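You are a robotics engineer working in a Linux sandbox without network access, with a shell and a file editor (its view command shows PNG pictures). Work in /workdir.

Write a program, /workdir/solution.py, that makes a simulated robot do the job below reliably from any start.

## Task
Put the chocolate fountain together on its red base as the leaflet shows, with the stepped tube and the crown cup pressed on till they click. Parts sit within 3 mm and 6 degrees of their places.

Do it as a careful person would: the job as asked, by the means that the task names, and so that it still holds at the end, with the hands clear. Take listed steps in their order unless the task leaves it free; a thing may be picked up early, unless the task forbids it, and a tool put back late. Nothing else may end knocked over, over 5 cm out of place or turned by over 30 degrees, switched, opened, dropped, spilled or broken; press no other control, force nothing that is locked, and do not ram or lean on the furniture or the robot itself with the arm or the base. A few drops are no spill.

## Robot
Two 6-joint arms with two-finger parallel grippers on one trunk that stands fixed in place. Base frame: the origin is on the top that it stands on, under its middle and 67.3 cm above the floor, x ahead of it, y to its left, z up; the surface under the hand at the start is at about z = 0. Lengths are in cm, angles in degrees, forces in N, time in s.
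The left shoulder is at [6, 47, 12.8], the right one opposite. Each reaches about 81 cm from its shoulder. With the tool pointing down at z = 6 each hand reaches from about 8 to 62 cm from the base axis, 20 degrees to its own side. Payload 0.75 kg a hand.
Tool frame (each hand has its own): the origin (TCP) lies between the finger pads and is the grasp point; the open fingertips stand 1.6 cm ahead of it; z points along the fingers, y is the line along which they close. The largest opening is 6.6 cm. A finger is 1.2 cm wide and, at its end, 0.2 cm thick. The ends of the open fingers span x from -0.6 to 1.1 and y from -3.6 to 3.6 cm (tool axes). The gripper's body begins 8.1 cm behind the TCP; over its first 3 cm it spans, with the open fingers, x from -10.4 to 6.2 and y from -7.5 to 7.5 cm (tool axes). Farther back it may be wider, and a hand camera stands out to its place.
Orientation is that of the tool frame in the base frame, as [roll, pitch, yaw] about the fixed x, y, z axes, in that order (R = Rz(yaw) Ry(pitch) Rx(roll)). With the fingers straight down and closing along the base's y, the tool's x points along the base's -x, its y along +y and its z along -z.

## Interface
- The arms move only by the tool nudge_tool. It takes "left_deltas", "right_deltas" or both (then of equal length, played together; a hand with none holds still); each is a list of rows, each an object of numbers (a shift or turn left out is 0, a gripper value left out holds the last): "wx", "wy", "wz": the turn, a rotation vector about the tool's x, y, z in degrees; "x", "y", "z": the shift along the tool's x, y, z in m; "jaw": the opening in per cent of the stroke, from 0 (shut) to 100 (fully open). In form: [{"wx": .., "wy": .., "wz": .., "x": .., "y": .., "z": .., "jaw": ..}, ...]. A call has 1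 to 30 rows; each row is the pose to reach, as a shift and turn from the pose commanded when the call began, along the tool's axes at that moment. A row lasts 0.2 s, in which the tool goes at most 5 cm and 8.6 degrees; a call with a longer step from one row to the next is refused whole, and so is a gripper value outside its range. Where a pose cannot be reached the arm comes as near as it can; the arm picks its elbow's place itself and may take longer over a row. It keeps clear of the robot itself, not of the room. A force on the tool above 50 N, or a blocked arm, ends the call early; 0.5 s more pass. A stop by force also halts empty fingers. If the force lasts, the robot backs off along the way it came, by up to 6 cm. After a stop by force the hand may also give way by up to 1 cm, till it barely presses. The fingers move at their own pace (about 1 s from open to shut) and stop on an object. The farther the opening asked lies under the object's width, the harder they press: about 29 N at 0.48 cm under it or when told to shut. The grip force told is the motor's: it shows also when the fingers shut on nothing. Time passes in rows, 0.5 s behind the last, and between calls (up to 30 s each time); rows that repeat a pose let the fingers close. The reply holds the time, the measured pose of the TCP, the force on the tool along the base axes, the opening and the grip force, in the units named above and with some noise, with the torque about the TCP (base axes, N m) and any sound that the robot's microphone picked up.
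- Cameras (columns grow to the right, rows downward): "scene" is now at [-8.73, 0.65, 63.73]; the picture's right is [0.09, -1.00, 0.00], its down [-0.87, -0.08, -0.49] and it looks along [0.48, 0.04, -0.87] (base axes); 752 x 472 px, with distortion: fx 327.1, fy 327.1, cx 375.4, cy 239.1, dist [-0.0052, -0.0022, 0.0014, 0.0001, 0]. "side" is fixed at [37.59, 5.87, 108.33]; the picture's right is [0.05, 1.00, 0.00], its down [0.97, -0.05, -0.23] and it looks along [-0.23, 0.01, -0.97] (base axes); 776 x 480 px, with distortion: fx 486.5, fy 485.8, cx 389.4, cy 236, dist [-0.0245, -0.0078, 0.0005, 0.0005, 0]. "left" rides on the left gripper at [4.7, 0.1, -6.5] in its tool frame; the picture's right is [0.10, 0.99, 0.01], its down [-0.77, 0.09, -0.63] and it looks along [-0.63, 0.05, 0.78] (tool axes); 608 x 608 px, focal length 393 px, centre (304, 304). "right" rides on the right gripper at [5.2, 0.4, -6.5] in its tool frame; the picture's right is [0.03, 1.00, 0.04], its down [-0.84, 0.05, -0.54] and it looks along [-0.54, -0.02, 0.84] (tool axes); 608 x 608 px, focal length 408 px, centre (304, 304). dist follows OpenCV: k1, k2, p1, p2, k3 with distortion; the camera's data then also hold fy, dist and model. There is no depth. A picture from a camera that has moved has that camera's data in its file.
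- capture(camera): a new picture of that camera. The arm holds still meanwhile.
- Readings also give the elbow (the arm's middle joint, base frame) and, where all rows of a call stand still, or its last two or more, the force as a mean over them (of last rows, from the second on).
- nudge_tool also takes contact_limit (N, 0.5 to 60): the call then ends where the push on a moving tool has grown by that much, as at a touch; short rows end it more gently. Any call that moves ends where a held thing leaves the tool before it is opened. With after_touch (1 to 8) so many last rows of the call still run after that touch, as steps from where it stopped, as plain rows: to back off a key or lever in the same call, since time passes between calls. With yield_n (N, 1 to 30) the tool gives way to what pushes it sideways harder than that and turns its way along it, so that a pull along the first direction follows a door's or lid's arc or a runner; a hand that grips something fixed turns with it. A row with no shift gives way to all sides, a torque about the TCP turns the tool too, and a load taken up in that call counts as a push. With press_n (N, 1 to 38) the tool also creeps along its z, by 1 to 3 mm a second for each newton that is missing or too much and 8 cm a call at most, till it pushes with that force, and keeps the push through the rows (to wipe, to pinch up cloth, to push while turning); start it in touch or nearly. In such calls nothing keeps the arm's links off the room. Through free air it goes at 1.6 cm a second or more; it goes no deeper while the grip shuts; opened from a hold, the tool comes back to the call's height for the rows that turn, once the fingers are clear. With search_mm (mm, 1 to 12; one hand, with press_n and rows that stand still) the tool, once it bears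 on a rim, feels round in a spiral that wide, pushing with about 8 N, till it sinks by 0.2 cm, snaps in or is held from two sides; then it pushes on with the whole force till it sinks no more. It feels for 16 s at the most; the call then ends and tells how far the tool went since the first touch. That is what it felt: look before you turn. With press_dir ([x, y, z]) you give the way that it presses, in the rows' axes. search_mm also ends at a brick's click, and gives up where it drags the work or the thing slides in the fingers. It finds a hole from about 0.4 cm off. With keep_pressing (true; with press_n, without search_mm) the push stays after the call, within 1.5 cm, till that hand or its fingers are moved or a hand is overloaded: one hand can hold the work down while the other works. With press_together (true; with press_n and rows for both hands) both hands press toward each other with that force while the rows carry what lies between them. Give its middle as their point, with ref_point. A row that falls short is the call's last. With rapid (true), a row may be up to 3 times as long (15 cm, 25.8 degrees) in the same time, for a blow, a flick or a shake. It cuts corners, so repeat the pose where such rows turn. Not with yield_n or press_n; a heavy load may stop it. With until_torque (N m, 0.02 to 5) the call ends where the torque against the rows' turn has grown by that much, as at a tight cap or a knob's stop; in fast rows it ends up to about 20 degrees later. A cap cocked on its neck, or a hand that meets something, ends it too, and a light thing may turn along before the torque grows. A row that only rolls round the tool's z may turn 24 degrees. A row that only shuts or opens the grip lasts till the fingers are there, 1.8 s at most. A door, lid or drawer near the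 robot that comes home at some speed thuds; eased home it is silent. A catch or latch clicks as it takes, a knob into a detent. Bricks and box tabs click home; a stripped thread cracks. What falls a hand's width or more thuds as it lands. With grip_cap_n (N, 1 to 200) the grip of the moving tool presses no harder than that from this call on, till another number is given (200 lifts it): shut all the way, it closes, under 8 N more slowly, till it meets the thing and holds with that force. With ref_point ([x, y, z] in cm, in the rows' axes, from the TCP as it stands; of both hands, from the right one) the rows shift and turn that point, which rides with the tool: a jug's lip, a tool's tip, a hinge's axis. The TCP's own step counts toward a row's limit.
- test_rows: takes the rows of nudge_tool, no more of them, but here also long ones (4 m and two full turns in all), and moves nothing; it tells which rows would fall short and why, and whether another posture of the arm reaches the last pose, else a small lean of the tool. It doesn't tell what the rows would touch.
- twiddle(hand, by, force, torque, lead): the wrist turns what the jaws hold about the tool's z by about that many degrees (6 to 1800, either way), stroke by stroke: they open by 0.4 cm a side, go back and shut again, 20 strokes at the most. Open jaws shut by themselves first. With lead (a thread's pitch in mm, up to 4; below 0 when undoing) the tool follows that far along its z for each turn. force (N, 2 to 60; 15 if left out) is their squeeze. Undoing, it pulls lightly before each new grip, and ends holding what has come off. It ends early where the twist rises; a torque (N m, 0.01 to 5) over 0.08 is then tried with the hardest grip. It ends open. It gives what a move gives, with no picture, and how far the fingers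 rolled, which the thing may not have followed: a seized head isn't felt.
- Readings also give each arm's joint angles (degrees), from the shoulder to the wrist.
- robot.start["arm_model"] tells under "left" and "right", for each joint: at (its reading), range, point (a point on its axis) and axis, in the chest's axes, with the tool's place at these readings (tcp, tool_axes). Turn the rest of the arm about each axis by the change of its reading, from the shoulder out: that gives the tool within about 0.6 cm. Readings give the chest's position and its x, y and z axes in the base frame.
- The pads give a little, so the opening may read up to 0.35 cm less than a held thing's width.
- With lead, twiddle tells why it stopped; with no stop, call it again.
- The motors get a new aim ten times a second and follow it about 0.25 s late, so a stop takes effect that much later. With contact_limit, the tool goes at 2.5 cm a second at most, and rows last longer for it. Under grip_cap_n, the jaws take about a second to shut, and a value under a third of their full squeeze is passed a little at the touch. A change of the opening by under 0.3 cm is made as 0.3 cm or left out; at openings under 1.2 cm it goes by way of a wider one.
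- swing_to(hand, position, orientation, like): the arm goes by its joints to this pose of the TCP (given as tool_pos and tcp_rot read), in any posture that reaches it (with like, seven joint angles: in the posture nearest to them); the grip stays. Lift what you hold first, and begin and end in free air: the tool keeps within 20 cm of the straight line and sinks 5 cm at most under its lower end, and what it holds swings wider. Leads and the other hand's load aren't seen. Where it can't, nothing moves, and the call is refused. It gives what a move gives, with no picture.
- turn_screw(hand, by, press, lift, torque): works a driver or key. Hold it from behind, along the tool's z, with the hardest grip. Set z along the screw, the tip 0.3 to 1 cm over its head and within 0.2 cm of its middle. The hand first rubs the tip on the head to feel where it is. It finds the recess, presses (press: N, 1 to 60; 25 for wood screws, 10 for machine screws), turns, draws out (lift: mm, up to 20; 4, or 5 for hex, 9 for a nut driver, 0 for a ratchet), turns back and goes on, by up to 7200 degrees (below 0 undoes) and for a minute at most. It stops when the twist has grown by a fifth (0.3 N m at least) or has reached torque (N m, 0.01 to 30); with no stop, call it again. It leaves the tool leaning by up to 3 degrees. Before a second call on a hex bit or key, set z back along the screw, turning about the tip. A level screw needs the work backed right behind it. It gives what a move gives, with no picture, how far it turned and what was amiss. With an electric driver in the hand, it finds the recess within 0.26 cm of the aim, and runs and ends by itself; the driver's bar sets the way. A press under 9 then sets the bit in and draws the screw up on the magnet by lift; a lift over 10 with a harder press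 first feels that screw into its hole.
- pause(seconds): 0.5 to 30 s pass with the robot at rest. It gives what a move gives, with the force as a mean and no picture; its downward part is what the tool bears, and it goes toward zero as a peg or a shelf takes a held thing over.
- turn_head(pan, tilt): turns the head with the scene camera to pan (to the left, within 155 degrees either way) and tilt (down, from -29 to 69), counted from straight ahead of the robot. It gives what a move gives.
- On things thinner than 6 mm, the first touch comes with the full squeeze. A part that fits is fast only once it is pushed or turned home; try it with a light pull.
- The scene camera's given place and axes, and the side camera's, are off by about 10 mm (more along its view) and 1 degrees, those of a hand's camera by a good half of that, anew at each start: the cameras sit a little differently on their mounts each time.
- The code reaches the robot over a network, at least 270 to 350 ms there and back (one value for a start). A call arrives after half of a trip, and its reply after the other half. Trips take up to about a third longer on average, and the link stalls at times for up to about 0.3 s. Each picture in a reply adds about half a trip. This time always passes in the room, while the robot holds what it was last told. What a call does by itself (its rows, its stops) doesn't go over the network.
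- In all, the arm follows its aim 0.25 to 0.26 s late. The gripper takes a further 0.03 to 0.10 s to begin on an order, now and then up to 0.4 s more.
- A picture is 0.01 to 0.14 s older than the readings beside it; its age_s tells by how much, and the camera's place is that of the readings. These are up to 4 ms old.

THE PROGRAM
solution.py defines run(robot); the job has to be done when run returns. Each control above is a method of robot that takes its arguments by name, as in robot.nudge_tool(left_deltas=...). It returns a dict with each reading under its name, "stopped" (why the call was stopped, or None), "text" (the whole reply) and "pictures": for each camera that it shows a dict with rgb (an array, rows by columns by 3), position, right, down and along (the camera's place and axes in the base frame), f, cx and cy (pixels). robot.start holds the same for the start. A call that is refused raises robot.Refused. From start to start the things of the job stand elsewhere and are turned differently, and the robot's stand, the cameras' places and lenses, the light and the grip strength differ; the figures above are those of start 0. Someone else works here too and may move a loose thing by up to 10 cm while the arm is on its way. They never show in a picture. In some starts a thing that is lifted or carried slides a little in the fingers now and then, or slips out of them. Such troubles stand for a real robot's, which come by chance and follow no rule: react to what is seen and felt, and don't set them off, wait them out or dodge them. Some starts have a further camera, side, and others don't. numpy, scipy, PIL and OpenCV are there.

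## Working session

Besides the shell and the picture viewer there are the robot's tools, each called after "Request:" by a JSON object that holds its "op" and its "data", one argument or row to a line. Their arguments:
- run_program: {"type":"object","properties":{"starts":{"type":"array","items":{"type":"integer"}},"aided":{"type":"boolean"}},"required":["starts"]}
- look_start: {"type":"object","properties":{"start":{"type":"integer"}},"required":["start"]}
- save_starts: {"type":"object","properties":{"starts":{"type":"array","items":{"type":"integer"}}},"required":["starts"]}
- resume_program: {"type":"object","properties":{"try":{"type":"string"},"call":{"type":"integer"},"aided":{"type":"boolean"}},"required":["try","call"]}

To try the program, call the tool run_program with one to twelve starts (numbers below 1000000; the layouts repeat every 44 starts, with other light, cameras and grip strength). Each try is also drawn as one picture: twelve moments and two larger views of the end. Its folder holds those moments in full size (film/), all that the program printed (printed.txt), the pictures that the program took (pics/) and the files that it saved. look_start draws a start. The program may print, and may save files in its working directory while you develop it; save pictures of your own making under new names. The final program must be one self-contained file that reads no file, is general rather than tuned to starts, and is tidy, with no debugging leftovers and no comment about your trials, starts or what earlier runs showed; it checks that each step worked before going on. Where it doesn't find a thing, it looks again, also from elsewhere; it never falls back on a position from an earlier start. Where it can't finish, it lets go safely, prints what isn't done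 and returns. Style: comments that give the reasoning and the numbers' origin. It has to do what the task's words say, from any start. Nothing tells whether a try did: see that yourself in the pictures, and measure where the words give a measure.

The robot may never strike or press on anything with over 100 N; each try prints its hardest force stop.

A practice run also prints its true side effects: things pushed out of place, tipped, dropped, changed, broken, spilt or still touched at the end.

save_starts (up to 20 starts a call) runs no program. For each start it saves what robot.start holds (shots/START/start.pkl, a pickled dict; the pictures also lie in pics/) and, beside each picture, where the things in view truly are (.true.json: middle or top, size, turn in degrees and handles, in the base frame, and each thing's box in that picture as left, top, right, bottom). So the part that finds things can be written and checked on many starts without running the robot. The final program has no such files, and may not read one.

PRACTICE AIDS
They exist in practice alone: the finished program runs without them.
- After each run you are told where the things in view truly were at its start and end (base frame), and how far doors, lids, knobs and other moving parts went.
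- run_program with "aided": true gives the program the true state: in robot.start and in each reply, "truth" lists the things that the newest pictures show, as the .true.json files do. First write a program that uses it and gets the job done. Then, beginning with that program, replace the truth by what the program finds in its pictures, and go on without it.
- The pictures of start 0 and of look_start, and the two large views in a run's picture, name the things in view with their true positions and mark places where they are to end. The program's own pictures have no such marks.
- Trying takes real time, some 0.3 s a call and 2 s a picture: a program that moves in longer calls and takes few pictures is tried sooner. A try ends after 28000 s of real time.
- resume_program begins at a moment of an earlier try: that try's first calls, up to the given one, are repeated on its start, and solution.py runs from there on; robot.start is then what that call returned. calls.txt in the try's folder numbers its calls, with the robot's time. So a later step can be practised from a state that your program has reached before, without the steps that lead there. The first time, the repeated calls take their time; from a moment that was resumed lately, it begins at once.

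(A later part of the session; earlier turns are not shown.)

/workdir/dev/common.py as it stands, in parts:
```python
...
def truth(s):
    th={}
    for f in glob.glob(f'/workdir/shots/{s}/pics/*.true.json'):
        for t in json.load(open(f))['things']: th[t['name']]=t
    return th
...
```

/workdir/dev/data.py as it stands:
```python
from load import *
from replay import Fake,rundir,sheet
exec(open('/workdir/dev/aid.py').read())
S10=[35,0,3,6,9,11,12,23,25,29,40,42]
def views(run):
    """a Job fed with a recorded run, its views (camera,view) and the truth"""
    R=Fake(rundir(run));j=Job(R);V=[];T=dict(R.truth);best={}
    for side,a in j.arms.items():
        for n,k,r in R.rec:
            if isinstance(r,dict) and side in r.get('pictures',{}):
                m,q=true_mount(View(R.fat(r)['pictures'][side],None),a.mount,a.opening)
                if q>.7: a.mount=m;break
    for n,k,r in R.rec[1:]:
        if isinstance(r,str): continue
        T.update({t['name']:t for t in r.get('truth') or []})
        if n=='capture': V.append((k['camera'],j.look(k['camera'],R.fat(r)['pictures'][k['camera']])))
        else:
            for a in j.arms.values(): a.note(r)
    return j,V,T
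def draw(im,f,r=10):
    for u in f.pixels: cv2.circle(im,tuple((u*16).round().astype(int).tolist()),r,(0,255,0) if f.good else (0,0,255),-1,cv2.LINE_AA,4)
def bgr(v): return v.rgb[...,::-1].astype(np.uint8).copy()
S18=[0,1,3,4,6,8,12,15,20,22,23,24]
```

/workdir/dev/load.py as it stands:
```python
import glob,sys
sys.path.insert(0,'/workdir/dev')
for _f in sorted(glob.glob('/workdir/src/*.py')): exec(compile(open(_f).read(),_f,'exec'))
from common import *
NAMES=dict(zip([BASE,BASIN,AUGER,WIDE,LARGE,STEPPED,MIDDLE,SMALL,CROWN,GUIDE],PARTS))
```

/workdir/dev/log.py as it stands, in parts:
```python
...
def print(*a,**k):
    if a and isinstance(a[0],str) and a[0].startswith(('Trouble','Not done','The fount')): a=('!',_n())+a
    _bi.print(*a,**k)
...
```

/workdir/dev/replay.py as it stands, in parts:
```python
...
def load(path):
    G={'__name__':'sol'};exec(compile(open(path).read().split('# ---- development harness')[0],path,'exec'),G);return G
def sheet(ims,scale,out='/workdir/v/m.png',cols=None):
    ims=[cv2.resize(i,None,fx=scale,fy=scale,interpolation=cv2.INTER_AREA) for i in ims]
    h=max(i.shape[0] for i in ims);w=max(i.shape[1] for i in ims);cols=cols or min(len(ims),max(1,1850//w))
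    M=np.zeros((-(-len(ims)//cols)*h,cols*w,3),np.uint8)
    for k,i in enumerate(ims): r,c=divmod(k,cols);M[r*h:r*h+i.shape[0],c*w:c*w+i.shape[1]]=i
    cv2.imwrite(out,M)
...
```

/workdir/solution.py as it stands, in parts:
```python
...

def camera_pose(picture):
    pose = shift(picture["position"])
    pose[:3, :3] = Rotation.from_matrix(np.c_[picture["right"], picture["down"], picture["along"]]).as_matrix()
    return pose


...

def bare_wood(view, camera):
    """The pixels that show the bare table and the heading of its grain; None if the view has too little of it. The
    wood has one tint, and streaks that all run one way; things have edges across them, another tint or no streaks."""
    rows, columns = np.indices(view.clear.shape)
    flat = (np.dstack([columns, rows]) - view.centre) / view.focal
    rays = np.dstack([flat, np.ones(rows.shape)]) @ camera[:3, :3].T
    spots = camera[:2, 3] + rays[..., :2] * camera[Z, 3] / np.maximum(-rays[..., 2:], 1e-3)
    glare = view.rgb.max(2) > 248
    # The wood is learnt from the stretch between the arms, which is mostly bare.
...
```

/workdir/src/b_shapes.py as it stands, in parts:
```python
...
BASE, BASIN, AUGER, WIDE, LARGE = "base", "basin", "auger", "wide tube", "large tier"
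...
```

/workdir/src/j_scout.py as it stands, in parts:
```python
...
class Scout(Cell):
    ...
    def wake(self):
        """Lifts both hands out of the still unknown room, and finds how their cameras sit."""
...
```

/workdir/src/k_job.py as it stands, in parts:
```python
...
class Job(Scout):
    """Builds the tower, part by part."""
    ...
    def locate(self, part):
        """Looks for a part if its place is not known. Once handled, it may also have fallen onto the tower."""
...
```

```bash
cd /workdir && cp solution.py /workdir/dev/solution_030.py.txt && cp -r src dev/src_030 && cat dev/build.sh dev/replay.py dev/log.py dev/harness.py; ls runs/030_start327/pics | head -70 | tr '\n' ' '; cat runs/030_start327/pics/$(ls runs/030_start327/pics | grep json | head -1); ls runs | tr '\n' ' '; nproc; free -g; df -h /workdir | tail -1
```

```text
#!/bin/bash
# usage: build.sh [extra files appended after src]
cd /workdir; cat src/*.py "$@" > solution.py; python3 -m py_compile solution.py
"""replay.py RUN [calls to draw...] [-c use current solution.py] [-p print] [-r raw] [-sX scale]: replays a recorded run, draws fits to v/m.png"""
import sys,glob,pickle,os,io,contextlib,cv2,numpy as np
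def rundir(r):
    r,_,s=str(r).partition('.');return glob.glob(f'/workdir/runs/{int(r):03d}_'+(f'start{s}' if s else '*'))[0]
class Done(BaseException): pass
class Fake:
    class Refused(Exception): pass
    def __init__(s,d,upto=10**9):
        s.rec=pickle.load(open(d+'/calls.pkl','rb'));s.upto=upto
        c='/tmp/sums_'+os.path.basename(d)
        if not os.path.exists(c): pickle.dump({int(cv2.imread(f).astype(np.int64).sum()):f for f in glob.glob(d+'/pics/*.png')},open(c,'wb'))
        s.files=pickle.load(open(c,'rb'));s.start=s.fat(s.rec[0][2]);s.calls=s.rec[:1]
        s.truth={t['name']:t for t in s.start.get('truth') or []}
    def fat(s,r):
        r=dict(r)
        if 'pictures' in r: r['pictures']={c:{**p,'rgb':cv2.imread(s.files[p['rgb'][1]])[...,::-1].copy()} for c,p in r['pictures'].items()}
        return r
    def __getattr__(s,n):
        def f(**k):
            i=len(s.calls)
            if i>=len(s.rec) or i>s.upto: raise Done
            m,kk,r=s.rec[i]
            if m!=n or kk.get('camera')!=k.get('camera'): print('DIVERGED at',i,m,n,file=sys.stderr);raise Done
            s.calls.append(s.rec[i])
            if isinstance(r,str): raise s.Refused(r)
            s.truth.update({t['name']:t for t in r.get('truth') or []})
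            return s.fat(r)
        return f
def load(path):
    G={'__name__':'sol'};exec(compile(open(path).read().split('# ---- development harness')[0],path,'exec'),G);return G
def sheet(ims,scale,out='/workdir/v/m.png',cols=None):
    ims=[cv2.resize(i,None,fx=scale,fy=scale,interpolation=cv2.INTER_AREA) for i in ims]
    h=max(i.shape[0] for i in ims);w=max(i.shape[1] for i in ims);cols=cols or min(len(ims),max(1,1850//w))
    M=np.zeros((-(-len(ims)//cols)*h,cols*w,3),np.uint8)
    for k,i in enumerate(ims): r,c=divmod(k,cols);M[r*h:r*h+i.shape[0],c*w:c*w+i.shape[1]]=i
    cv2.imwrite(out,M)
def restore(G,R,snap):
    j=G['Job'](R);j.belief.mean,j.belief.cov,j.clutter=snap['mean'].copy(),snap['cov'].copy(),snap['clutter'];j.readings.update(snap['readings'])
    j.clicked={j.parts[n] for n in snap['clicked']}
    for k,v in snap['arms'].items(): j.arms[k].__dict__.update(v)
    for k,(s,v) in snap['parts'].items(): j.parts[k].__dict__.update(v,support=s and j.parts[s])
    return j
if __name__=='__main__':
    os.system('rm -f /workdir/v/m.png')
    a=sys.argv[1:];d=rundir(a[0]);want=[int(x) for x in a[1:] if x.isdigit()]
    sc=float(next((x[2:] for x in a if x.startswith('-s')),1 if len(want)<=3 else .75))
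    R=Fake(d,max(want) if want else 10**9);OV,SN=pickle.load(open(d+'/extra.pkl','rb'))
    if '-c' in a:
        G=load('/workdir/solution.py');at=int(next((x[2:] for x in a if x.startswith('-f')),min(want,default=0)));at=max([k for k in SN if k<=at],default=0)
        try:
            if at:
                R.calls=R.rec[:at+1]
                for c in R.calls: R.truth.update({t['name']:t for t in isinstance(c[2],dict) and c[2].get('truth') or []})
                j=restore(G,R,SN[at]);p=j.parts[SN[at]['part']]
                if p.name=='base': j.locate(p);j.find_pin()
                for n in G['SEATS']: j.install(j.parts[n])
            else: G['run'](R)
        except Done: pass
        G['_flush']();OV=G['_OV']
    ims=[]
    for i in want:
        if not R.rec[i][2].get('pictures'): continue
        im=next(iter(R.fat(R.rec[i][2])['pictures'].values()))['rgb'][...,::-1].copy();lab=str(i);best={}
        for o in OV.get(i,[]):
            if o[0] not in best or o[1]>best[o[0]][1]+.03: best[o[0]]=o
        for n,s,good,px,*_ in best.values() if '-r' not in a else ():
            for u in px: cv2.circle(im,tuple((u*16).round().astype(int).tolist()),12,(0,255,0) if good else (0,0,255),-1,cv2.LINE_AA,4)
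            lab+=f' {n[:4]} {s:.2f}'
        cv2.putText(im,lab,(4,20),0,.6,(0,0,0),4);cv2.putText(im,lab,(4,20),0,.6,(0,255,255),2);ims.append(im)
    if ims: sheet(ims,sc)


# ---- development logging
np.set_printoptions(precision=2,suppress=True,linewidth=200)
import time as _time, builtins as _bi
_J=[None]
def _n(): return len(_J[0].robot.calls)-1
def print(*a,**k):
    if a and isinstance(a[0],str) and a[0].startswith(('Trouble','Not done','The fount')): a=('!',_n())+a
    _bi.print(*a,**k)
def _wrap(cls,name,before=None,after=None):
    f=getattr(cls,name)
    def g(s,*a,**k):
        if before: before(s,*a,**k)
        r=f(s,*a,**k)
        if after: after(s,r,*a,**k)
        return r
    setattr(cls,name,g)
_S=[];_quiet=[0]
def _flush():
    if _S: print('   #',*_S);_S.clear()
def P(*a): _flush();print(*a)
def _q(d):
    def f(*a,**k): _quiet[0]=d
    return f
def _st(d): return f"{d.offset} lean {lean(inv(d.cell.belief.pose(d.place))@d.part.pose):.1f} F {d.arm.read('wrist_force')}"
def _fit(f,r,*a):
    if f.score is not None and not _quiet[0]: _S.append(f'{f.part.name[:4] if f.part.name!=GUIDE else "guid"} {f.score:.2f}')
def _look(s,r,c,*a):
    _flush()
    if not _quiet[0]: _S.append(f'{_n()} {c[0]}')
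def _parts(s,*a):
    _quiet[0]=0;P('surveyed',_n(),'size',s.belief.mean[s.belief.size],'table',round(s.table,2),'cpu',round(_time.process_time()))
    for p in s.known(): P('   ',p.name,apply(p.pose,UP*p.height/2),round(lean(p.pose)),'tower' if p.support else '',_err(p))
_wrap(Cell,'__init__',after=lambda s,r,*a:_J.__setitem__(0,s))
_wrap(Fit,'__init__',after=_fit)
_wrap(Cell,'look',after=_look)
_wrap(Scout,'survey',_q(1),_parts)
_wrap(Survey,'find',after=lambda s,r,p,m,h:P('  find',p.name,_n(),m,p.known,np.array(r[:3]).round().tolist()) if m!=SURE or not p.known else 0)
_wrap(Scout,'find_pin',after=lambda s,r:P('pin',round(bearing(s.parts[BASE].pose[:3,X])%90)))
_wrap(Planner,'next_move',after=lambda s,m,*a:P('==',s.part.name,_n(),m.arm.side,m.grip.slope,f'ease {m.ease:.2f}',m.hover.round(),'' if m.spot is None else f'RELAY {m.spot[:3,3]}','cpu',round(_time.process_time())))
_wrap(Arm,'set_jaws',after=lambda s,r,o,**k:P(' gripped',_n(),s.opening,s.read('grasp_force')) if o==0 else 0)
_wrap(Job,'pick',after=lambda s,r,m:P(' picked',round(m.grip.width,2),s.belief.mean[m.grip.part.block]*[1,1,1,57,57,57],_err(m.grip.part)))
_wrap(Job,'bring',after=lambda s,r,a,*x:P(' brought',_n(),a.posture.round()))
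_wrap(Cell,'aim_camera',after=lambda s,r,a,room,t,*x:P(' aimed',a.side,r,a.posture.round(),(s.belief.pose(a.camera_chain())[:3,3]-t).round()))
_wrap(Descent,'observe',after=lambda d,r:P(' seen' if r else ' UNSEEN',_st(d),'hand',d.cell.belief.mean[d.part.block][:5]*[1,1,1,57,57],_err(d.part)))
_D=[None]
_wrap(Descent,'sink',lambda d,*a,**k:_D.__setitem__(0,d),lambda d,r,g,*a,**k:(_D.__setitem__(0,None),P(' sunk' if d.height<=g else ' STALL',_n(),round(g,2),_st(d))))
_wrap(Arm,'glide',after=lambda s,r,*a:P('    down',_st(_D[0])) if _D[0] and _D[0].part is s.held else 0)
_wrap(Arm,'press_home',after=lambda s,r,p:P(' pressed','RIM' if p is HEEL else '',_n(),s.heard_snap,(inv(_J[0].seat(s.held))@s.held.pose)[:3,3] if s.held else s.pose[:3,3],s.read('wrist_force'),s.opening))
_wrap(Job,'inspect',after=lambda s,r,p:P(' released',p.name,(inv(s.seat(p))@p.pose)[:3,3],f'lean {lean(p.pose):.1f}','HOME' if s.is_home(p) else 'NOT HOME',_err(p)))
_TN=dict(zip(SHAPES,['fountain base','steel basin','auger','wide tower tube','large tier','stepped tower tube','middle tier','small tier','crown cup','auger guide']))
def _err(p):
    T=_J[0].robot.truth;t,b=T.get(_TN[p.name]),T.get('fountain base');B=_J[0].parts[BASE]
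    if not(t and b and p.known): return ''
    return f" ERR {apply(p.pose,UP*p.height/2)-t['centre']-apply(B.pose,UP*B.height/2)+b['centre']} t{t['tilt']}"+(f" yaw {(bearing(p.pose[:3,X])-t['yaw']+180)%360-180:.0f} key {(t['yaw']-b['yaw']+45)%90-45:.0f}" if p.keyed else '')
_OV={};_SNAP={}
def _ov(f,r,*a):
    if f.score is not None and not _quiet[0]: _OV.setdefault(_n(),[]).append((f.part.name,f.score,f.good,f.pixels.astype(np.float32),f.belief.relative(f.part.chain(),f.view.chain,f.mean)[0],np.diag(f.belief.stretch(f.mean)),f.points.astype(np.float32),f.belief.pose(f.view.chain,f.mean)))
_wrap(Fit,'__init__',after=_ov)
def _snap(s,p,*a):
    import copy as c
    _SNAP.setdefault(_n(),c.deepcopy(dict(part=p.name,mean=s.belief.mean,cov=s.belief.cov,clutter=s.clutter,clicked=[q.name for q in s.clicked],readings={k:v for k,v in s.readings.items() if k!='pictures'},
        arms={k:dict(joints=a.joints,aim=a.aim,stick=a.stick,mount=a.mount) for k,a in s.arms.items()},
        parts={k:(q.support and q.support.name,dict(anchor=q.anchor,tail=q.tail,lean=q.lean)) for k,q in s.parts.items()})))
_wrap(Job,'locate',_snap)


# ---- development harness: records every call for offline replay
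import pickle as _pk, time as _tm, traceback as _tb
class _Rec:
    def __init__(s,robot):
        s._r=robot;s.start=robot.start;s.Refused=robot.Refused;s.calls=[('start',{},s._slim(robot.start))];s.truth={t['name']:t for t in robot.start.get('truth',[])}
    def _slim(s,r):
        r=dict(r)
        if 'pictures' in r: r['pictures']={c:{**p,'rgb':(p['rgb'].shape,int(p['rgb'].astype(np.int64).sum()))} for c,p in r['pictures'].items()}
        return r
    def __getattr__(s,n):
        def f(**k):
            try: r=getattr(s._r,n)(**k)
            except s.Refused as e:
                s.calls.append((n,k,str(e)));raise
            s.truth.update({t['name']:t for t in r.get('truth') or []})
            s.calls.append((n,k,s._slim(r)));return r
        return f
_run=run
def run(robot):
    import sys
    rec=_Rec(robot);t=_tm.time();c=_tm.process_time();out=sys.stdout;sys.stdout=open('log.txt','w')
    try: _run(rec)
    except Exception: print(_tb.format_exc());print('! CRASH',_tb.format_exc().splitlines()[-1])
    finally:
        sys.stdout.close();sys.stdout=out
        print(*[l for l in open('log.txt') if l[0]=='!'][-6:],sep='',end='')
        _pk.dump(rec.calls,open('calls.pkl','wb'));_pk.dump((_OV,_SNAP),open('extra.pkl','wb'));print('real',round(_tm.time()-t),'cpu',round(_tm.process_time()-c))
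000_left.json 000_left.png 000_right.json 000_right.png 000_scene.json 000_scene.png 000_side.json 000_side.png 007_left.json 007_left.png 008_right.json 008_right.png 012_left.json 012_left.png 014_left.json 014_left.png 017_left.json 017_left.png 019_left.json 019_left.png 022_left.json 022_left.png 024_left.json 024_left.png 027_left.json 027_left.png 035_right.json 035_right.png 038_right.json 038_right.png 040_right.json 040_right.png 043_right.json 043_right.png 045_right.json 045_right.png 048_right.json 048_right.png 050_right.json 050_right.png 056_scene.json 056_scene.png 058_scene.json 058_scene.png 060_scene.json 060_scene.png 063_right.json 063_right.png 068_left.json 068_left.png 074_right.json 074_right.png 078_left.json 078_left.png 082_right.json 082_right.png 087_left.json 087_left.png 093_left.json 093_left.png 099_right.json 099_right.png 105_left.json 105_left.png 107_left.json 107_left.png 109_left.json 109_left.png 111_left.json 111_left.png {"position": [26.82, 13.67, 29.17], "right": [-0.0466, 0.9989, 0.002], "down": [0.8037, 0.0362, 0.5939], "along": [0.5932, 0.0293, -0.8045], "f": 369.6, "cx": 304.0, "cy": 304.0, "age_s": 0.086}002_start1 005_start35 006_start35 007_start35 008_start35 009_start35 010_start0 010_start11 010_start12 010_start23 010_start25 010_start29 010_start3 010_start35 010_start40 010_start42 010_start6 010_start9 011_start35 012_start35 013_start18 013_start31 014_start31 015_start31 016_start31 017_start31 018_start0 018_start1 018_start12 018_start15 018_start20 018_start22 018_start23 018_start24 018_start3 018_start4 018_start6 018_start8 019_start1 019_start3 020_start0 020_start18 020_start2 020_start28 020_start35 020_start5 020_start7 020_start8 021_start0 021_start12 021_start18 021_start2 021_start28 021_start35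 021_start7 021_start8 022_start1 022_start11 022_start25 022_start3 022_start38 022_start4 022_start42 022_start43 022_start46 022_start9 023_start137 023_start138 023_start142 023_start145 023_start146 023_start147 023_start148 023_start149 023_start151 023_start152 023_start153 023_start43 024_start154 024_start155 024_start156 024_start158 024_start159 024_start161 024_start162 024_start163 024_start164 024_start165 024_start166 024_start168 025_start154 025_start169 025_start171 025_start172 025_start173 025_start176 025_start185 025_start187 025_start188 025_start209 026_start220 026_start222 026_start231 026_start241 026_start242 026_start245 026_start250 026_start257 026_start259 026_start261 027_start148 027_start169 027_start187 027_start222 027_start250 027_start261 028_start309 028_start311 028_start312 028_start313 028_start314 028_start315 028_start316 028_start317 028_start318 028_start320 029_start276 029_start311 029_start312 029_start317 029_start320 029_start364 030_start321 030_start322 030_start323 030_start324 030_start325 030_start326 030_start327 030_start328 030_start331 030_start332 2
               total        used        free      shared  buff/cache   available
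Mem:               3           0           3           0           0           3
Swap:              0           0           0
/dev/vda        252G   16G   66G  20% /
```

```bash
cd /workdir && cat > dev/where.py <<'E'
"""where.py DIR x y z [max]: crops of all pictures that show a point"""
import sys,glob,json,cv2,numpy as np
sys.path.insert(0,'/workdir/dev')
from replay import sheet
d=sys.argv[1];p=np.array(list(map(float,sys.argv[2:5])));ims=[]
for f in sorted(glob.glob(d+'/pics/*.json'),key=lambda f:int(f.split('/')[-1].split('_')[0])):
    c=json.load(open(f));v=p-c['position'];z=v@c['along']
    if z<5: continue
    u=np.array([v@c['right'],v@c['down']])/z*c['f']+[c['cx'],c['cy']]
    n=int(f.split('/')[-1].split('_')[0])
    if not(60<u[0]<548 and 40<u[1]<560): continue
    if len(sys.argv)>5 and not eval(sys.argv[5]): continue
    im=cv2.imread(f[:-4]+'png');h=int(11/z*c['f'])
    im=cv2.resize(cv2.getRectSubPix(im,(2*h,2*h),tuple(u)),(300,300),interpolation=cv2.INTER_CUBIC)
    cv2.putText(im,f.split('/')[-1][:-5]+f' {z:.0f}',(3,16),0,.5,(255,0,0),1);ims.append(im)
print(len(ims));sheet(ims[:24],1)
E
python dev/where.py runs/030_start327 44.1 11.4 0.9 'n<105 or n>660'; ls runs/030_start327/pics | tail -4
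```

```text
16
619_left.json
619_left.png
624_right.json
624_right.png
```

View /workdir/v/m.png

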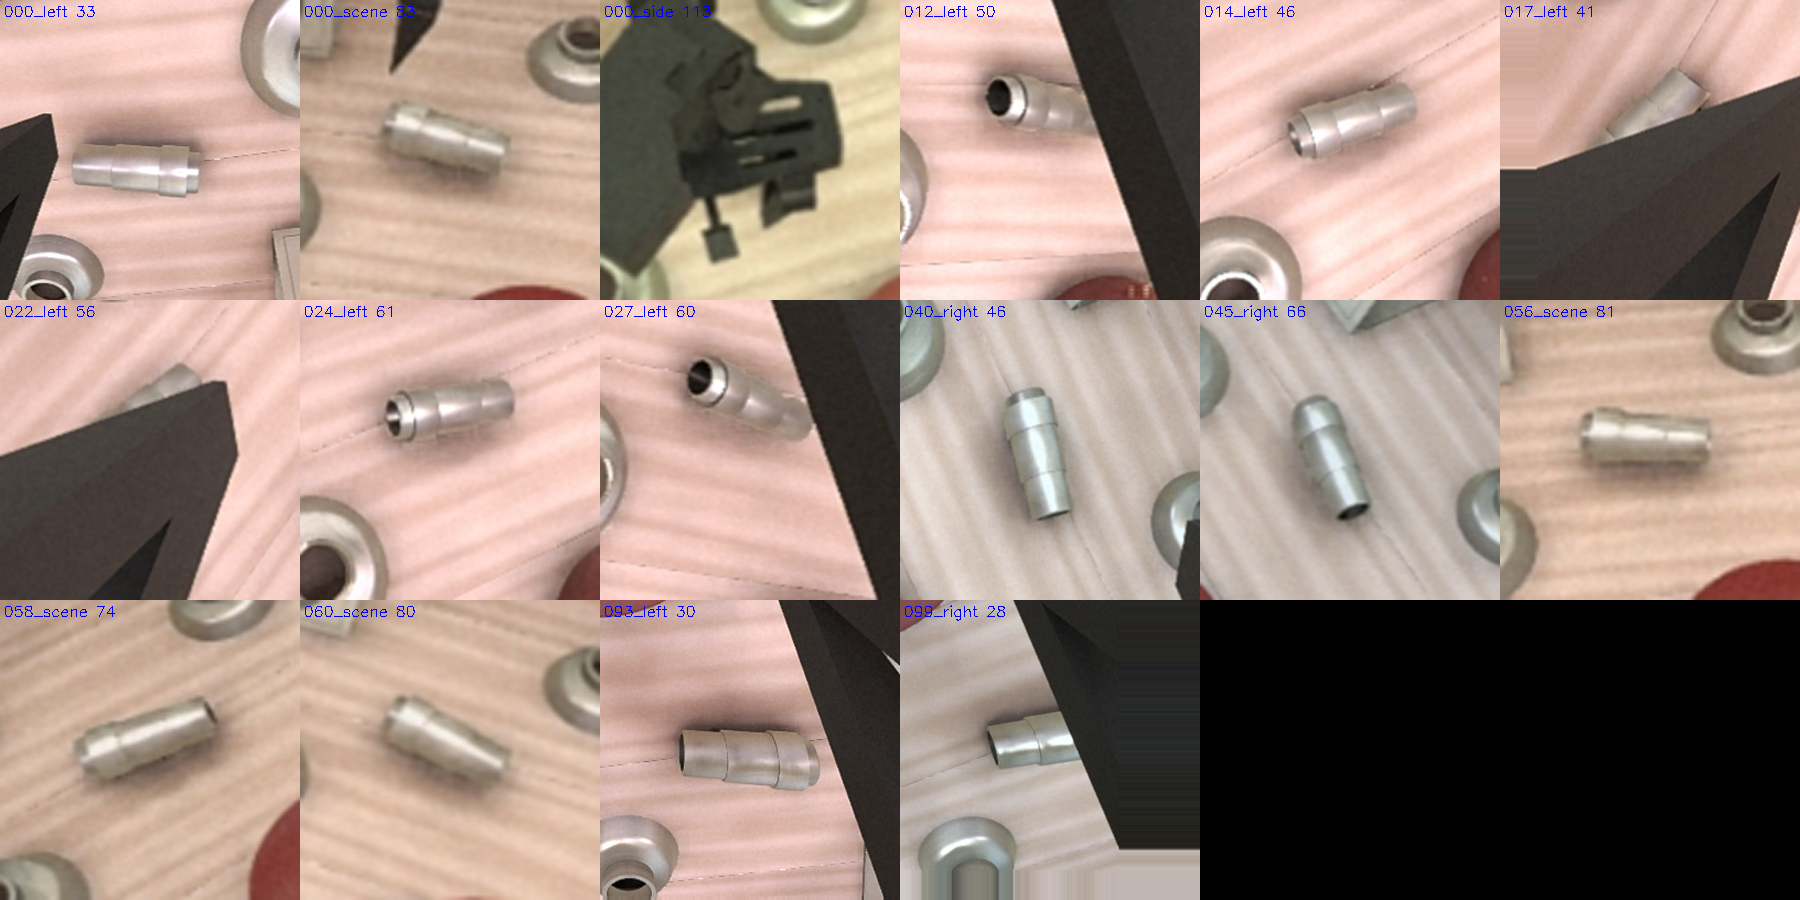

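```bash
cd /workdir && cat > dev/woodmask.py <<'E'
import sys,glob,json,cv2,numpy as np
sys.path.insert(0,'/workdir/dev')
from replay import sheet,load
G=load('/workdir/solution.py')
d=sys.argv[1];p=np.array(list(map(float,sys.argv[2:5])));ims=[]
for f in sorted(glob.glob(d+'/pics/*.json'),key=lambda f:int(f.split('/')[-1].split('_')[0])):
    c=json.load(open(f));v=p-c['position'];z=v@c['along']
    if z<5: continue
    u=np.array([v@c['right'],v@c['down']])/z*c['f']+[c['cx'],c['cy']]
    n=int(f.split('/')[-1].split('_')[0])
    if not(60<u[0]<548 and 40<u[1]<560) or not eval(sys.argv[5]): continue
    im=cv2.imread(f[:-4]+'png');h=int(14/z*c['f'])
    w=G['bare_wood'](G['View']({**c,'rgb':im[...,::-1].copy()},None),G['camera_pose'](c))
    if w is None: continue
    im[~w[0]]=im[~w[0]]*[1,.5,.3]
    im=cv2.resize(cv2.getRectSubPix(im,(2*h,2*h),tuple(u)),(260,260),interpolation=cv2.INTER_CUBIC)
    cv2.putText(im,f.split('/')[-1][:-5]+f' {z:.0f}',(3,16),0,.5,(0,0,255),1);ims.append(im)
print(len(ims));sheet(ims[:21],1)
E
python dev/woodmask.py runs/030_start327 44.1 11.4 0.9 '5<n<62'; cat dev/dry.py | head -60; cat dev/par.sh
```

```text
11
"""dry run with perfect kinematics and stubbed vision"""
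from load import *
exec(open('dev/aid.py').read())
import time,traceback,os
class Bot:
    class Refused(Exception): pass
    def __init__(s,st): s.start=st;s.rows=0;s.n=0
Arm.friction=lambda s,j:(np.zeros(6),np.full(6,1e-6))
def send(s,aims,opening=None,**o):
    s.robot.n+=1;s.robot.rows+=len(aims)
    new=aims[-1].copy()
    if s.held and opening is None:
        old=s.joints;s.joints=new
        if s.held.skin[:,Z].min()<J.table-.05: new=old
    s.aim=new.copy();s.joints=new.copy()
    if opening is not None: s.readings[s.side+'_opening']=opening or W[0]-.1
Arm.send=send
Arm.press_home=lambda s,p:setattr(s,'heard_snap',True)
Cell.look=lambda s,c:None
Cell.measure=lambda s,v,*p:list(p)
Cell.track=lambda *a:True
Cell.choose=lambda *a:None
Scout.track_tower=lambda *a:True
W=[0];out=[]
nm=Planner.next_move
def next_move(s,*a):
    m=nm(s,*a);W[0]=m.grip.width;out.append(f'| {m.arm.side[0]}{m.grip.slope} {m.ease:.2f}'+('' if m.spot is None else ' RELAY'));return m
Planner.next_move=next_move
ac=Cell.aim_camera
def aim(s,arm,room,t,d,sl,lk):
    r=ac(s,arm,room,t,d,sl,lk);p=s.belief.pose(arm.camera_chain())[:3,3]
    (not r or norm(p-t)>27 or lk(p[None])[0]<.9) and out.append(f'({norm(p-t):.0f} {np.degrees(np.arcsin((p-t)[2]/norm(p-t))):.0f} {float(lk(p[None])[0]):.1f})' if r else '(NOVIEW)');return r
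Cell.aim_camera=aim
for s in map(int,sys.argv[1:]):
    J=Job(Bot(start(s)));from_truth(J,truth(s),grain=__import__('pickle').load(open('dev/grain.pkl','rb'))[s] if not os.environ.get('NOWALL') else None);out.clear();t0=time.time()
    for a in J.arms.values(): a.joints=PARKED.copy();a.aim=PARKED.copy()
    try: list(J.close_looks(apply(J.parts[BASE].pose,10*UP),16,80))
    except Trouble as t: out.append(f'!!{t}'[:16])
    for n in SEATS:
        p=J.parts[n]
        for k in range(3):
            if p.known and not J.is_home(p):
                try: J.attempt(p)
                except Trouble as t: out.append(f'!!{t}'[:16])
        if not J.is_home(p): out.append('| ?' if not p.known else 'FAIL');p.put(*J.over_seat(p),np.zeros(6))
    print(s,*out,J.robot.n,J.robot.rows,round(time.time()-t0),flush=True)
#!/bin/bash
# par.sh script args...: splits args over two processes
export OMP_NUM_THREADS=1 OPENBLAS_NUM_THREADS=1
s=$1;shift;n=$(( ($#+1)/2 ))
python3 $s "${@:1:$n}" > /tmp/a.txt 2>&1 & python3 $s "${@:$((n+1))}" > /tmp/b.txt 2>&1; wait; cat /tmp/a.txt /tmp/b.txt
```

View /workdir/v/m.png

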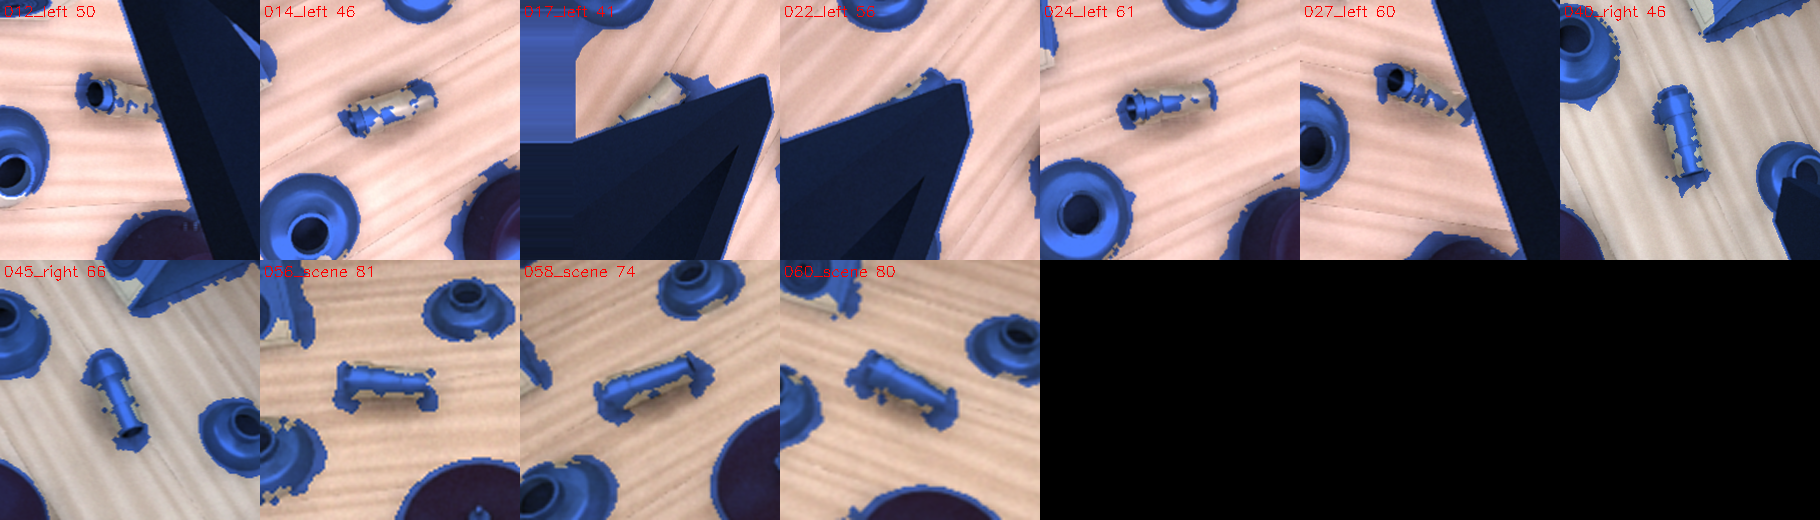

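```bash
cd /workdir && cat > dev/only_survey.py <<'E'


def _work(s):
    s.wake();s.locate(s.parts[BASE])
Job.work=_work
E
dev/build.sh dev/log.py dev/only_survey.py dev/harness.py; ls runs/028_start309; head -30 runs/028_start309/log.txt; cat runs/028_start309/printed.txt | head; cat dev/t15.py | head -50
```

```text
calls.txt
film
film.png
pics
printed.txt
solution.py
The fountain is put together.
from data import *
np.set_printoptions(precision=1)
j,V,T=views('18.24');S=Survey(j);from_truth(j,T,.2);j.belief.mean[0]*=.975
tp={n:j.parts[n].pose for n in(GUIDE,AUGER)}
for n in tp: j.parts[n].forget()
S.add(*[v for c,v in V[:17]]);ims=[]
for n in tp:
    p=j.parts[n]
    for f,P in S.candidates(p): print(n,round(f,2),P[:3,3],round(lean(P)))
    x,y=np.int32(tp[n][:2,3].round())+[25,72];print(S.filled[x,y-4:y+5,:20:2].T if n==AUGER else S.filled[x-3:x+4,y-4:y+5,1],S.on_table[x,y])
    p.put(None,lift(-j.table)@tp[n],np.zeros(6))
    for v in sorted(S.views,key=lambda v:-j.sight(v,p))[:6]:
        u=v.pixels(apply(inv(j.belief.pose(v.chain)),p.skin.mean(0)));k=1.2 if n==AUGER else 2;M=np.array([[k,0,140-k*u[0]],[0,k,140-k*u[1]]]);im=bgr(v)
        if v in S.woods: im[~S.woods[v][0],0]=200
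        im[v.clear==0,1]=200;ims.append(cv2.warpAffine(im,M,(280,280),flags=2))
    p.forget()
sheet(ims,1,cols=6)head: cannot open 'runs/028_start309/log.txt' for reading: No such file or directory
```

Request:
{"op": "run_program", "data": {
  "starts": [327,325,331],
  "aided": true
}}

```text
start 327: the program ran to its end; ended at 223 s after 69 calls; force stops 0; side effects: none; picture: runs/031_start327/film.png
truly, at the start (base frame, cm): fountain base middle [24.4, 1.2, 3.5], turned -90.0 degrees; steel basin middle [12.7, 23.7, 1.1], turned -172.0 degrees; auger middle [56.8, -18.8, 8.6], turned -140.0 degrees; wide tower tube middle [41.2, -12.5, 3.1], turned 52.0 degrees; large tier middle [35.3, 23.8, 0.8], turned -11.0 degrees; middle tier middle [56.0, 3.2, 0.6], turned -16.0 degrees; small tier middle [26.6, -17.9, 0.5], turned -160.0 degrees; auger guide middle [34.1, 39.8, 0.9], turned -117.0 degrees; stepped tower tube middle [44.1, 11.4, 0.9], turned -92.0 degrees; crown cup middle [42.9, 38.5, 0.3], turned -3.0 degrees; drying peg middle [58.2, -18.1, 0.4], turned -63.0 degrees; leaflet middle [56.3, 42.9, 11.0], turned -81.0 degrees; bottle of water middle [62.4, -38.5, 8.5], turned 155.0 degrees
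truly, at the end (base frame, cm): fountain base middle [24.4, 1.2, 3.5], turned -90.0 degrees; steel basin middle [12.7, 23.7, 1.1], turned -172.0 degrees; auger middle [56.8, -18.8, 8.6], turned -140.0 degrees; wide tower tube middle [41.2, -12.5, 3.1], turned 52.0 degrees; large tier middle [35.3, 23.8, 0.8], turned -11.0 degrees; middle tier middle [56.0, 3.2, 0.6], turned -16.0 degrees; small tier middle [26.6, -17.9, 0.5], turned -160.0 degrees; auger guide middle [34.1, 39.8, 0.9], turned -117.0 degrees; stepped tower tube middle [44.1, 11.4, 0.9], turned -92.0 degrees; crown cup middle [42.9, 38.5, 0.3], turned -3.0 degrees; leaflet middle [56.3, 42.9, 11.0], turned -81.0 degrees
! 69 Not done: basin, auger, wide tube, large tier, stepped tube, middle tier, small tier, crown cup, auger guide.
real 222 cpu 68

start 325: the program ran to its end; ended at 110 s after 47 calls; force stops 0; side effects: none; picture: runs/031_start325/film.png
truly, at the start (base frame, cm): fountain base middle [18.5, 2.6, 4.9], turned 180.0 degrees; steel basin middle [36.4, 28.1, 2.2], turned -76.0 degrees; auger middle [33.8, -34.5, 10.6], turned -133.0 degrees; wide tower tube middle [51.8, -19.7, 4.5], turned 64.0 degrees; large tier middle [49.8, 8.9, 1.8], turned -107.0 degrees; middle tier middle [20.4, -18.2, 1.6], turned -47.0 degrees; small tier middle [42.5, -12.1, 1.5], turned -10.0 degrees; auger guide middle [50.2, 24.6, 2.0], turned -17.0 degrees; stepped tower tube middle [67.9, -16.7, 1.8], turned -132.0 degrees; crown cup middle [46.5, 46.2, 1.3], turned 169.0 degrees; drying peg middle [35.5, -33.5, 1.4], turned -74.0 degrees
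truly, at the end (base frame, cm): fountain base middle [18.5, 2.6, 4.9], turned 180.0 degrees; steel basin middle [36.4, 28.1, 2.2], turned -76.0 degrees; auger middle [33.8, -34.5, 10.6], turned -133.0 degrees; wide tower tube middle [51.8, -19.7, 4.5], turned 64.0 degrees; large tier middle [49.8, 8.9, 1.8], turned -107.0 degrees; middle tier middle [20.4, -18.2, 1.6], turned -47.0 degrees; small tier middle [42.5, -12.1, 1.5], turned -10.0 degrees; auger guide middle [50.2, 24.6, 2.0], turned -17.0 degrees; stepped tower tube middle [67.9, -16.7, 1.8], turned -132.0 degrees; crown cup middle [46.5, 46.2, 1.3], turned 169.0 degrees; bottle of water middle [41.9, 65.1, 9.9], turned -98.0 degrees; drying peg middle [35.5, -33.5, 1.4], turned -74.0 degrees
! 47 Not done: basin, auger, wide tube, large tier, stepped tube, middle tier, small tier, crown cup, auger guide.
real 127 cpu 39

start 331: the program ran to its end; ended at 166 s after 55 calls; force stops 0; side effects: none; picture: runs/031_start331/film.png
truly, at the start (base frame, cm): fountain base middle [37.0, -5.5, 4.1], turned -100.0 degrees; steel basin middle [18.5, 28.4, 1.7], turned 95.0 degrees; auger middle [32.3, -42.8, 9.3], turned -11.0 degrees; wide tower tube middle [24.7, 6.6, 3.7], turned -18.0 degrees; large tier middle [37.2, 10.9, 1.3], turned -76.0 degrees; middle tier middle [44.4, -27.5, 1.2], turned 174.0 degrees; small tier middle [18.0, -1.2, 1.0], turned -159.0 degrees; auger guide middle [50.8, 22.2, 1.5], turned 70.0 degrees; stepped tower tube middle [58.1, -9.7, 1.3], turned 113.0 degrees; crown cup middle [49.3, 12.5, 0.8], turned -150.0 degrees; bottle of water middle [27.9, -23.9, 9.0], turned -81.0 degrees; drying peg middle [33.5, -44.1, 0.9], turned -133.0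 degrees; leaflet middle [66.7, 16.8, 11.9], turned -93.0 degrees
truly, at the end (base frame, cm): fountain base middle [37.0, -5.5, 4.1], turned -100.0 degrees; steel basin middle [18.5, 28.4, 1.7], turned 95.0 degrees; auger middle [32.3, -42.8, 9.3], turned -11.0 degrees; wide tower tube middle [24.7, 6.6, 3.7], turned -18.0 degrees; large tier middle [37.2, 10.9, 1.3], turned -76.0 degrees; middle tier middle [44.4, -27.5, 1.2], turned 174.0 degrees; small tier middle [18.0, -1.2, 1.0], turned -159.0 degrees; auger guide middle [50.8, 22.2, 1.5], turned 70.0 degrees; stepped tower tube middle [58.1, -9.7, 1.3], turned 113.0 degrees; crown cup middle [49.3, 12.5, 0.8], turned -150.0 degrees; bottle of water middle [27.9, -23.9, 9.0], turned -81.0 degrees; drying peg middle [33.5, -44.1, 0.9], turned -133.0 degrees
! 55 Not done: basin, auger, wide tube, large tier, stepped tube, middle tier, small tier, crown cup, auger guide.
real 175 cpu 57
```

```bash
cd /workdir && dev/build.sh; for s in 327 325 331; do cat runs/031_start$s/log.txt | cut -c1-150; done; cat dev/load.py dev/common.py | head -40; python - <<'E'
import sys;sys.path.insert(0,'dev')
from load import *
print({k:v['centre'] for k,v in truth(19).items()});print(truth(19)['stepped tower tube'])
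E
ls runs/*/calls.pkl | cut -d/ -f2 | tr '\n' ' '
```

```text
   # 5 l
   # 6 r
  find stepped tube 47 0.45 False [[60.0, -18.0, 1.0], [62.0, -39.0, 4.0], [46.0, 59.0, 4.0]]
  find auger 47 0.45 False [[57.0, -18.0, 8.0], [33.0, 40.0, 7.0], [44.0, 10.0, 0.0]]
 aimed right True [ 13.  16.  -2.  44.  48. 105.] [-5. -8. 25.]
 aimed left True [-64.  41. -38.  50.  40. 124.] [-17.  10.  28.]
  find stepped tube 55 0.3 False [[57.0, -17.0, 1.0], [63.0, -38.0, 4.0], [46.0, 59.0, 4.0]]
 aimed right True [  9.  16. -16.   0.  82.   4.] [-16.  -0.  22.]
 aimed left False [ -2. -30.  -5.   1. 100.  -1.] [-40.  85.  41.]
  find stepped tube 58 0.3 False [[57.0, -17.0, 1.0], [62.0, -37.0, 4.0], [46.0, 59.0, 4.0]]
 aimed left True [17.  6. -6.  0. 97.  5.] [-9. -2. 25.]
 aimed right False [ -2. -29.  -6.   1. 101.  -2.] [ -23. -106.   41.]
  find stepped tube 61 0.3 False [[58.0, -16.0, 1.0], [62.0, -37.0, 4.0], [50.0, 29.0, 4.0]]
 aimed right True [29.  6. -4.  2. 71. -7.] [-17.  -9.  19.]
 aimed left True [-39.  40. -29. -77.  36. -91.] [-5. 19. 19.]
  find auger 69 0.3 True [[57.0, -18.0, 8.0], [48.0, 60.0, 7.0], [63.0, -36.0, 8.0]]
surveyed 69 size [0.93 0.88] table -0.73 cpu 69
    base [24.17  1.21  3.69] 1   ERR [0. 0. 0.] t0
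    basin [12.24 23.59  1.28] 0   ERR [-0.23 -0.12 -0.  ] t0
    auger [ 56.74 -18.37   8.73] 0   ERR [ 0.18  0.42 -0.05] t0 yaw 1 key 40
    wide tube [ 41.16 -12.28   3.32] 0   ERR [0.19 0.22 0.03] t0
    large tier [34.83 23.99  0.96] 0   ERR [-0.24  0.19 -0.03] t0
    middle tier [55.7   3.61  0.83] 0   ERR [-0.06  0.4   0.04] t0
    small tier [ 26.59 -17.81   0.66] 0   ERR [ 0.22  0.09 -0.02] t0
    crown cup [42.2  38.8   0.51] 0   ERR [-0.47  0.29  0.02] t0
    auger guide [33.4  39.9   1.13] 0   ERR [-0.46  0.09  0.04] t0
! 69 Not done: basin, auger, wide tube, large tier, stepped tube, middle tier, small tier, crown cup, auger guide.
   # 5 l
   # 6 r
surveyed 47 size [0.99 0.99] table -0.13 cpu 39
    base [18.44  2.69  4.86] 0   ERR [0. 0. 0.] t0
    basin [35.87 28.41  2.16] 0   ERR [-0.46  0.22 -0.01] t0
    auger [ 34.22 -34.17  10.59] 0   ERR [0.48 0.24 0.03] t0 yaw 2 key -43
    wide tube [ 51.99 -19.06   4.4 ] 0   ERR [ 0.26  0.54 -0.06] t0
    large tier [49.52  9.35  1.74] 0   ERR [-0.22  0.35 -0.02] t0
    stepped tube [ 68.03 -15.83   1.66] 93   ERR [ 0.19  0.77 -0.1 ] t93
    middle tier [ 20.57 -18.06   1.61] 0   ERR [0.23 0.05 0.05] t0
    small tier [ 42.54 -11.66   1.44] 0   ERR [ 0.1   0.35 -0.02] t0
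    crown cup [45.67 46.59  1.26] 0   ERR [-0.77  0.29  0.  ] t0
    auger guide [49.69 25.13  1.94] 0   ERR [-0.45  0.44 -0.02] t0
! 47 Not done: basin, auger, wide tube, large tier, stepped tube, middle tier, small tier, crown cup, auger guide.
   # 5 l
   # 6 r
  find auger 47 0.45 False [[33.0, -43.0, 9.0], [26.0, -24.0, 9.0], [57.0, -0.0, 9.0]]
 aimed right True [  4. -59.  41.   3.  89. -16.] [-18.  -5.  19.]
 aimed left True [ -58.   34.  -42.  -58.   41. -119.] [-0. 31. 31.]
  find auger 55 0.3 True [[32.0, -43.0, 9.0], [26.0, -23.0, 8.0], [57.0, -0.0, 8.0]]
surveyed 55 size [0.91 0.9 ] table -0.3 cpu 58
    base [37.13 -5.33  4.23] 0   ERR [0. 0. 0.] t0
    basin [18.57 28.55  1.78] 0   ERR [-0.06 -0.02 -0.05] t0
    auger [ 32.42 -42.61   9.55] 0   ERR [-0.01  0.01  0.11] t0 yaw -2 key -1
    wide tube [24.81  6.77  3.84] 0   ERR [-0.02 -0.    0.01] t0
    large tier [37.36 11.08  1.42] 0   ERR [ 0.02  0.01 -0.01] t0
    stepped tube [58.3  -9.49  1.39] 94   ERR [ 0.07  0.03 -0.05] t93
    middle tier [ 44.64 -27.38   1.3 ] 0   ERR [ 0.11 -0.06 -0.04] t0
    small tier [18.15 -1.06  1.14] 0   ERR [ 0.01 -0.04  0.01] t0
    crown cup [49.49 12.68  0.95] 0   ERR [0.05 0.   0.02] t0
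    auger guide [50.95 22.39  1.58] 0   ERR [ 0.01  0.01 -0.06] t0
! 55 Not done: basin, auger, wide tube, large tier, stepped tube, middle tier, small tier, crown cup, auger guide.
import glob,sys
sys.path.insert(0,'/workdir/dev')
for _f in sorted(glob.glob('/workdir/src/*.py')): exec(compile(open(_f).read(),_f,'exec'))
from common import *
NAMES=dict(zip([BASE,BASIN,AUGER,WIDE,LARGE,STEPPED,MIDDLE,SMALL,CROWN,GUIDE],PARTS))
import json,glob,pickle,numpy as np
np.set_printoptions(precision=3,suppress=True,linewidth=200)
PARTS=['fountain base','steel basin','auger','wide tower tube','large tier','stepped tower tube','middle tier','small tier','crown cup','auger guide']
def truth(s):
    th={}
    for f in glob.glob(f'/workdir/shots/{s}/pics/*.true.json'):
        for t in json.load(open(f))['things']: th[t['name']]=t
    return th
def start(s): return pickle.load(open(f'/workdir/shots/{s}/start.pkl','rb'))
{'fountain base': [24.4, 1.2, 3.5], 'steel basin': [12.7, 23.7, 1.1], 'auger': [56.8, -18.8, 8.6], 'wide tower tube': [41.2, -12.5, 3.1], 'large tier': [35.3, 23.8, 0.8], 'middle tier': [56.0, 3.2, 0.6], 'small tier': [26.6, -17.9, 0.5], 'auger guide': [34.1, 39.8, 0.9], 'stepped tower tube': [44.1, 11.5, 0.9], 'crown cup': [42.9, 38.5, 0.3], 'drying peg': [58.2, -18.1, 0.4], 'leaflet': [56.3, 42.9, 11.0], 'bottle of water': [62.4, -38.5, 8.5]}
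{'name': 'stepped tower tube', 'centre': [44.1, 11.5, 0.9], 'size': [3.8, 3.8, 9.0], 'yaw': -92.0, 'tilt': 93, 'foot_top_z': [-1.3, 3.0], 'box': [230, 301, 341, 345]}
008_start35 009_start35 010_start0 010_start11 010_start12 010_start23 010_start25 010_start29 010_start3 010_start35 010_start40 010_start42 010_start6 010_start9 011_start35 012_start35 013_start18 013_start31 015_start31 016_start31 017_start31 018_start0 018_start1 018_start12 018_start15 018_start20 018_start22 018_start23 018_start24 018_start3 018_start4 018_start6 018_start8 019_start1 019_start3 020_start0 020_start18 020_start2 020_start28 020_start35 020_start5 020_start7 020_start8 021_start0 021_start12 021_start18 021_start2 021_start28 021_start35 021_start7 021_start8 022_start1 022_start11 022_start25 022_start3 022_start38 022_start4 022_start42 022_start43 022_start46 022_start9 023_start137 023_start138 023_start142 023_start145 023_start146 023_start147 023_start148 023_start149 023_start151 023_start152 023_start153 023_start43 024_start155 024_start156 024_start158 024_start159 024_start161 024_start162 024_start163 024_start164 024_start165 024_start166 024_start168 025_start154 025_start169 025_start171 025_start172 025_start173 025_start176 025_start185 025_start187 025_start188 025_start209 026_start220 026_start222 026_start231 026_start241 026_start242 026_start245 026_start250 026_start257 026_start259 026_start261 027_start148 027_start169 027_start187 027_start222 027_start250 027_start261 029_start276 029_start311 029_start312 029_start317 029_start320 029_start364 031_start325 031_start327 031_start331 
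```

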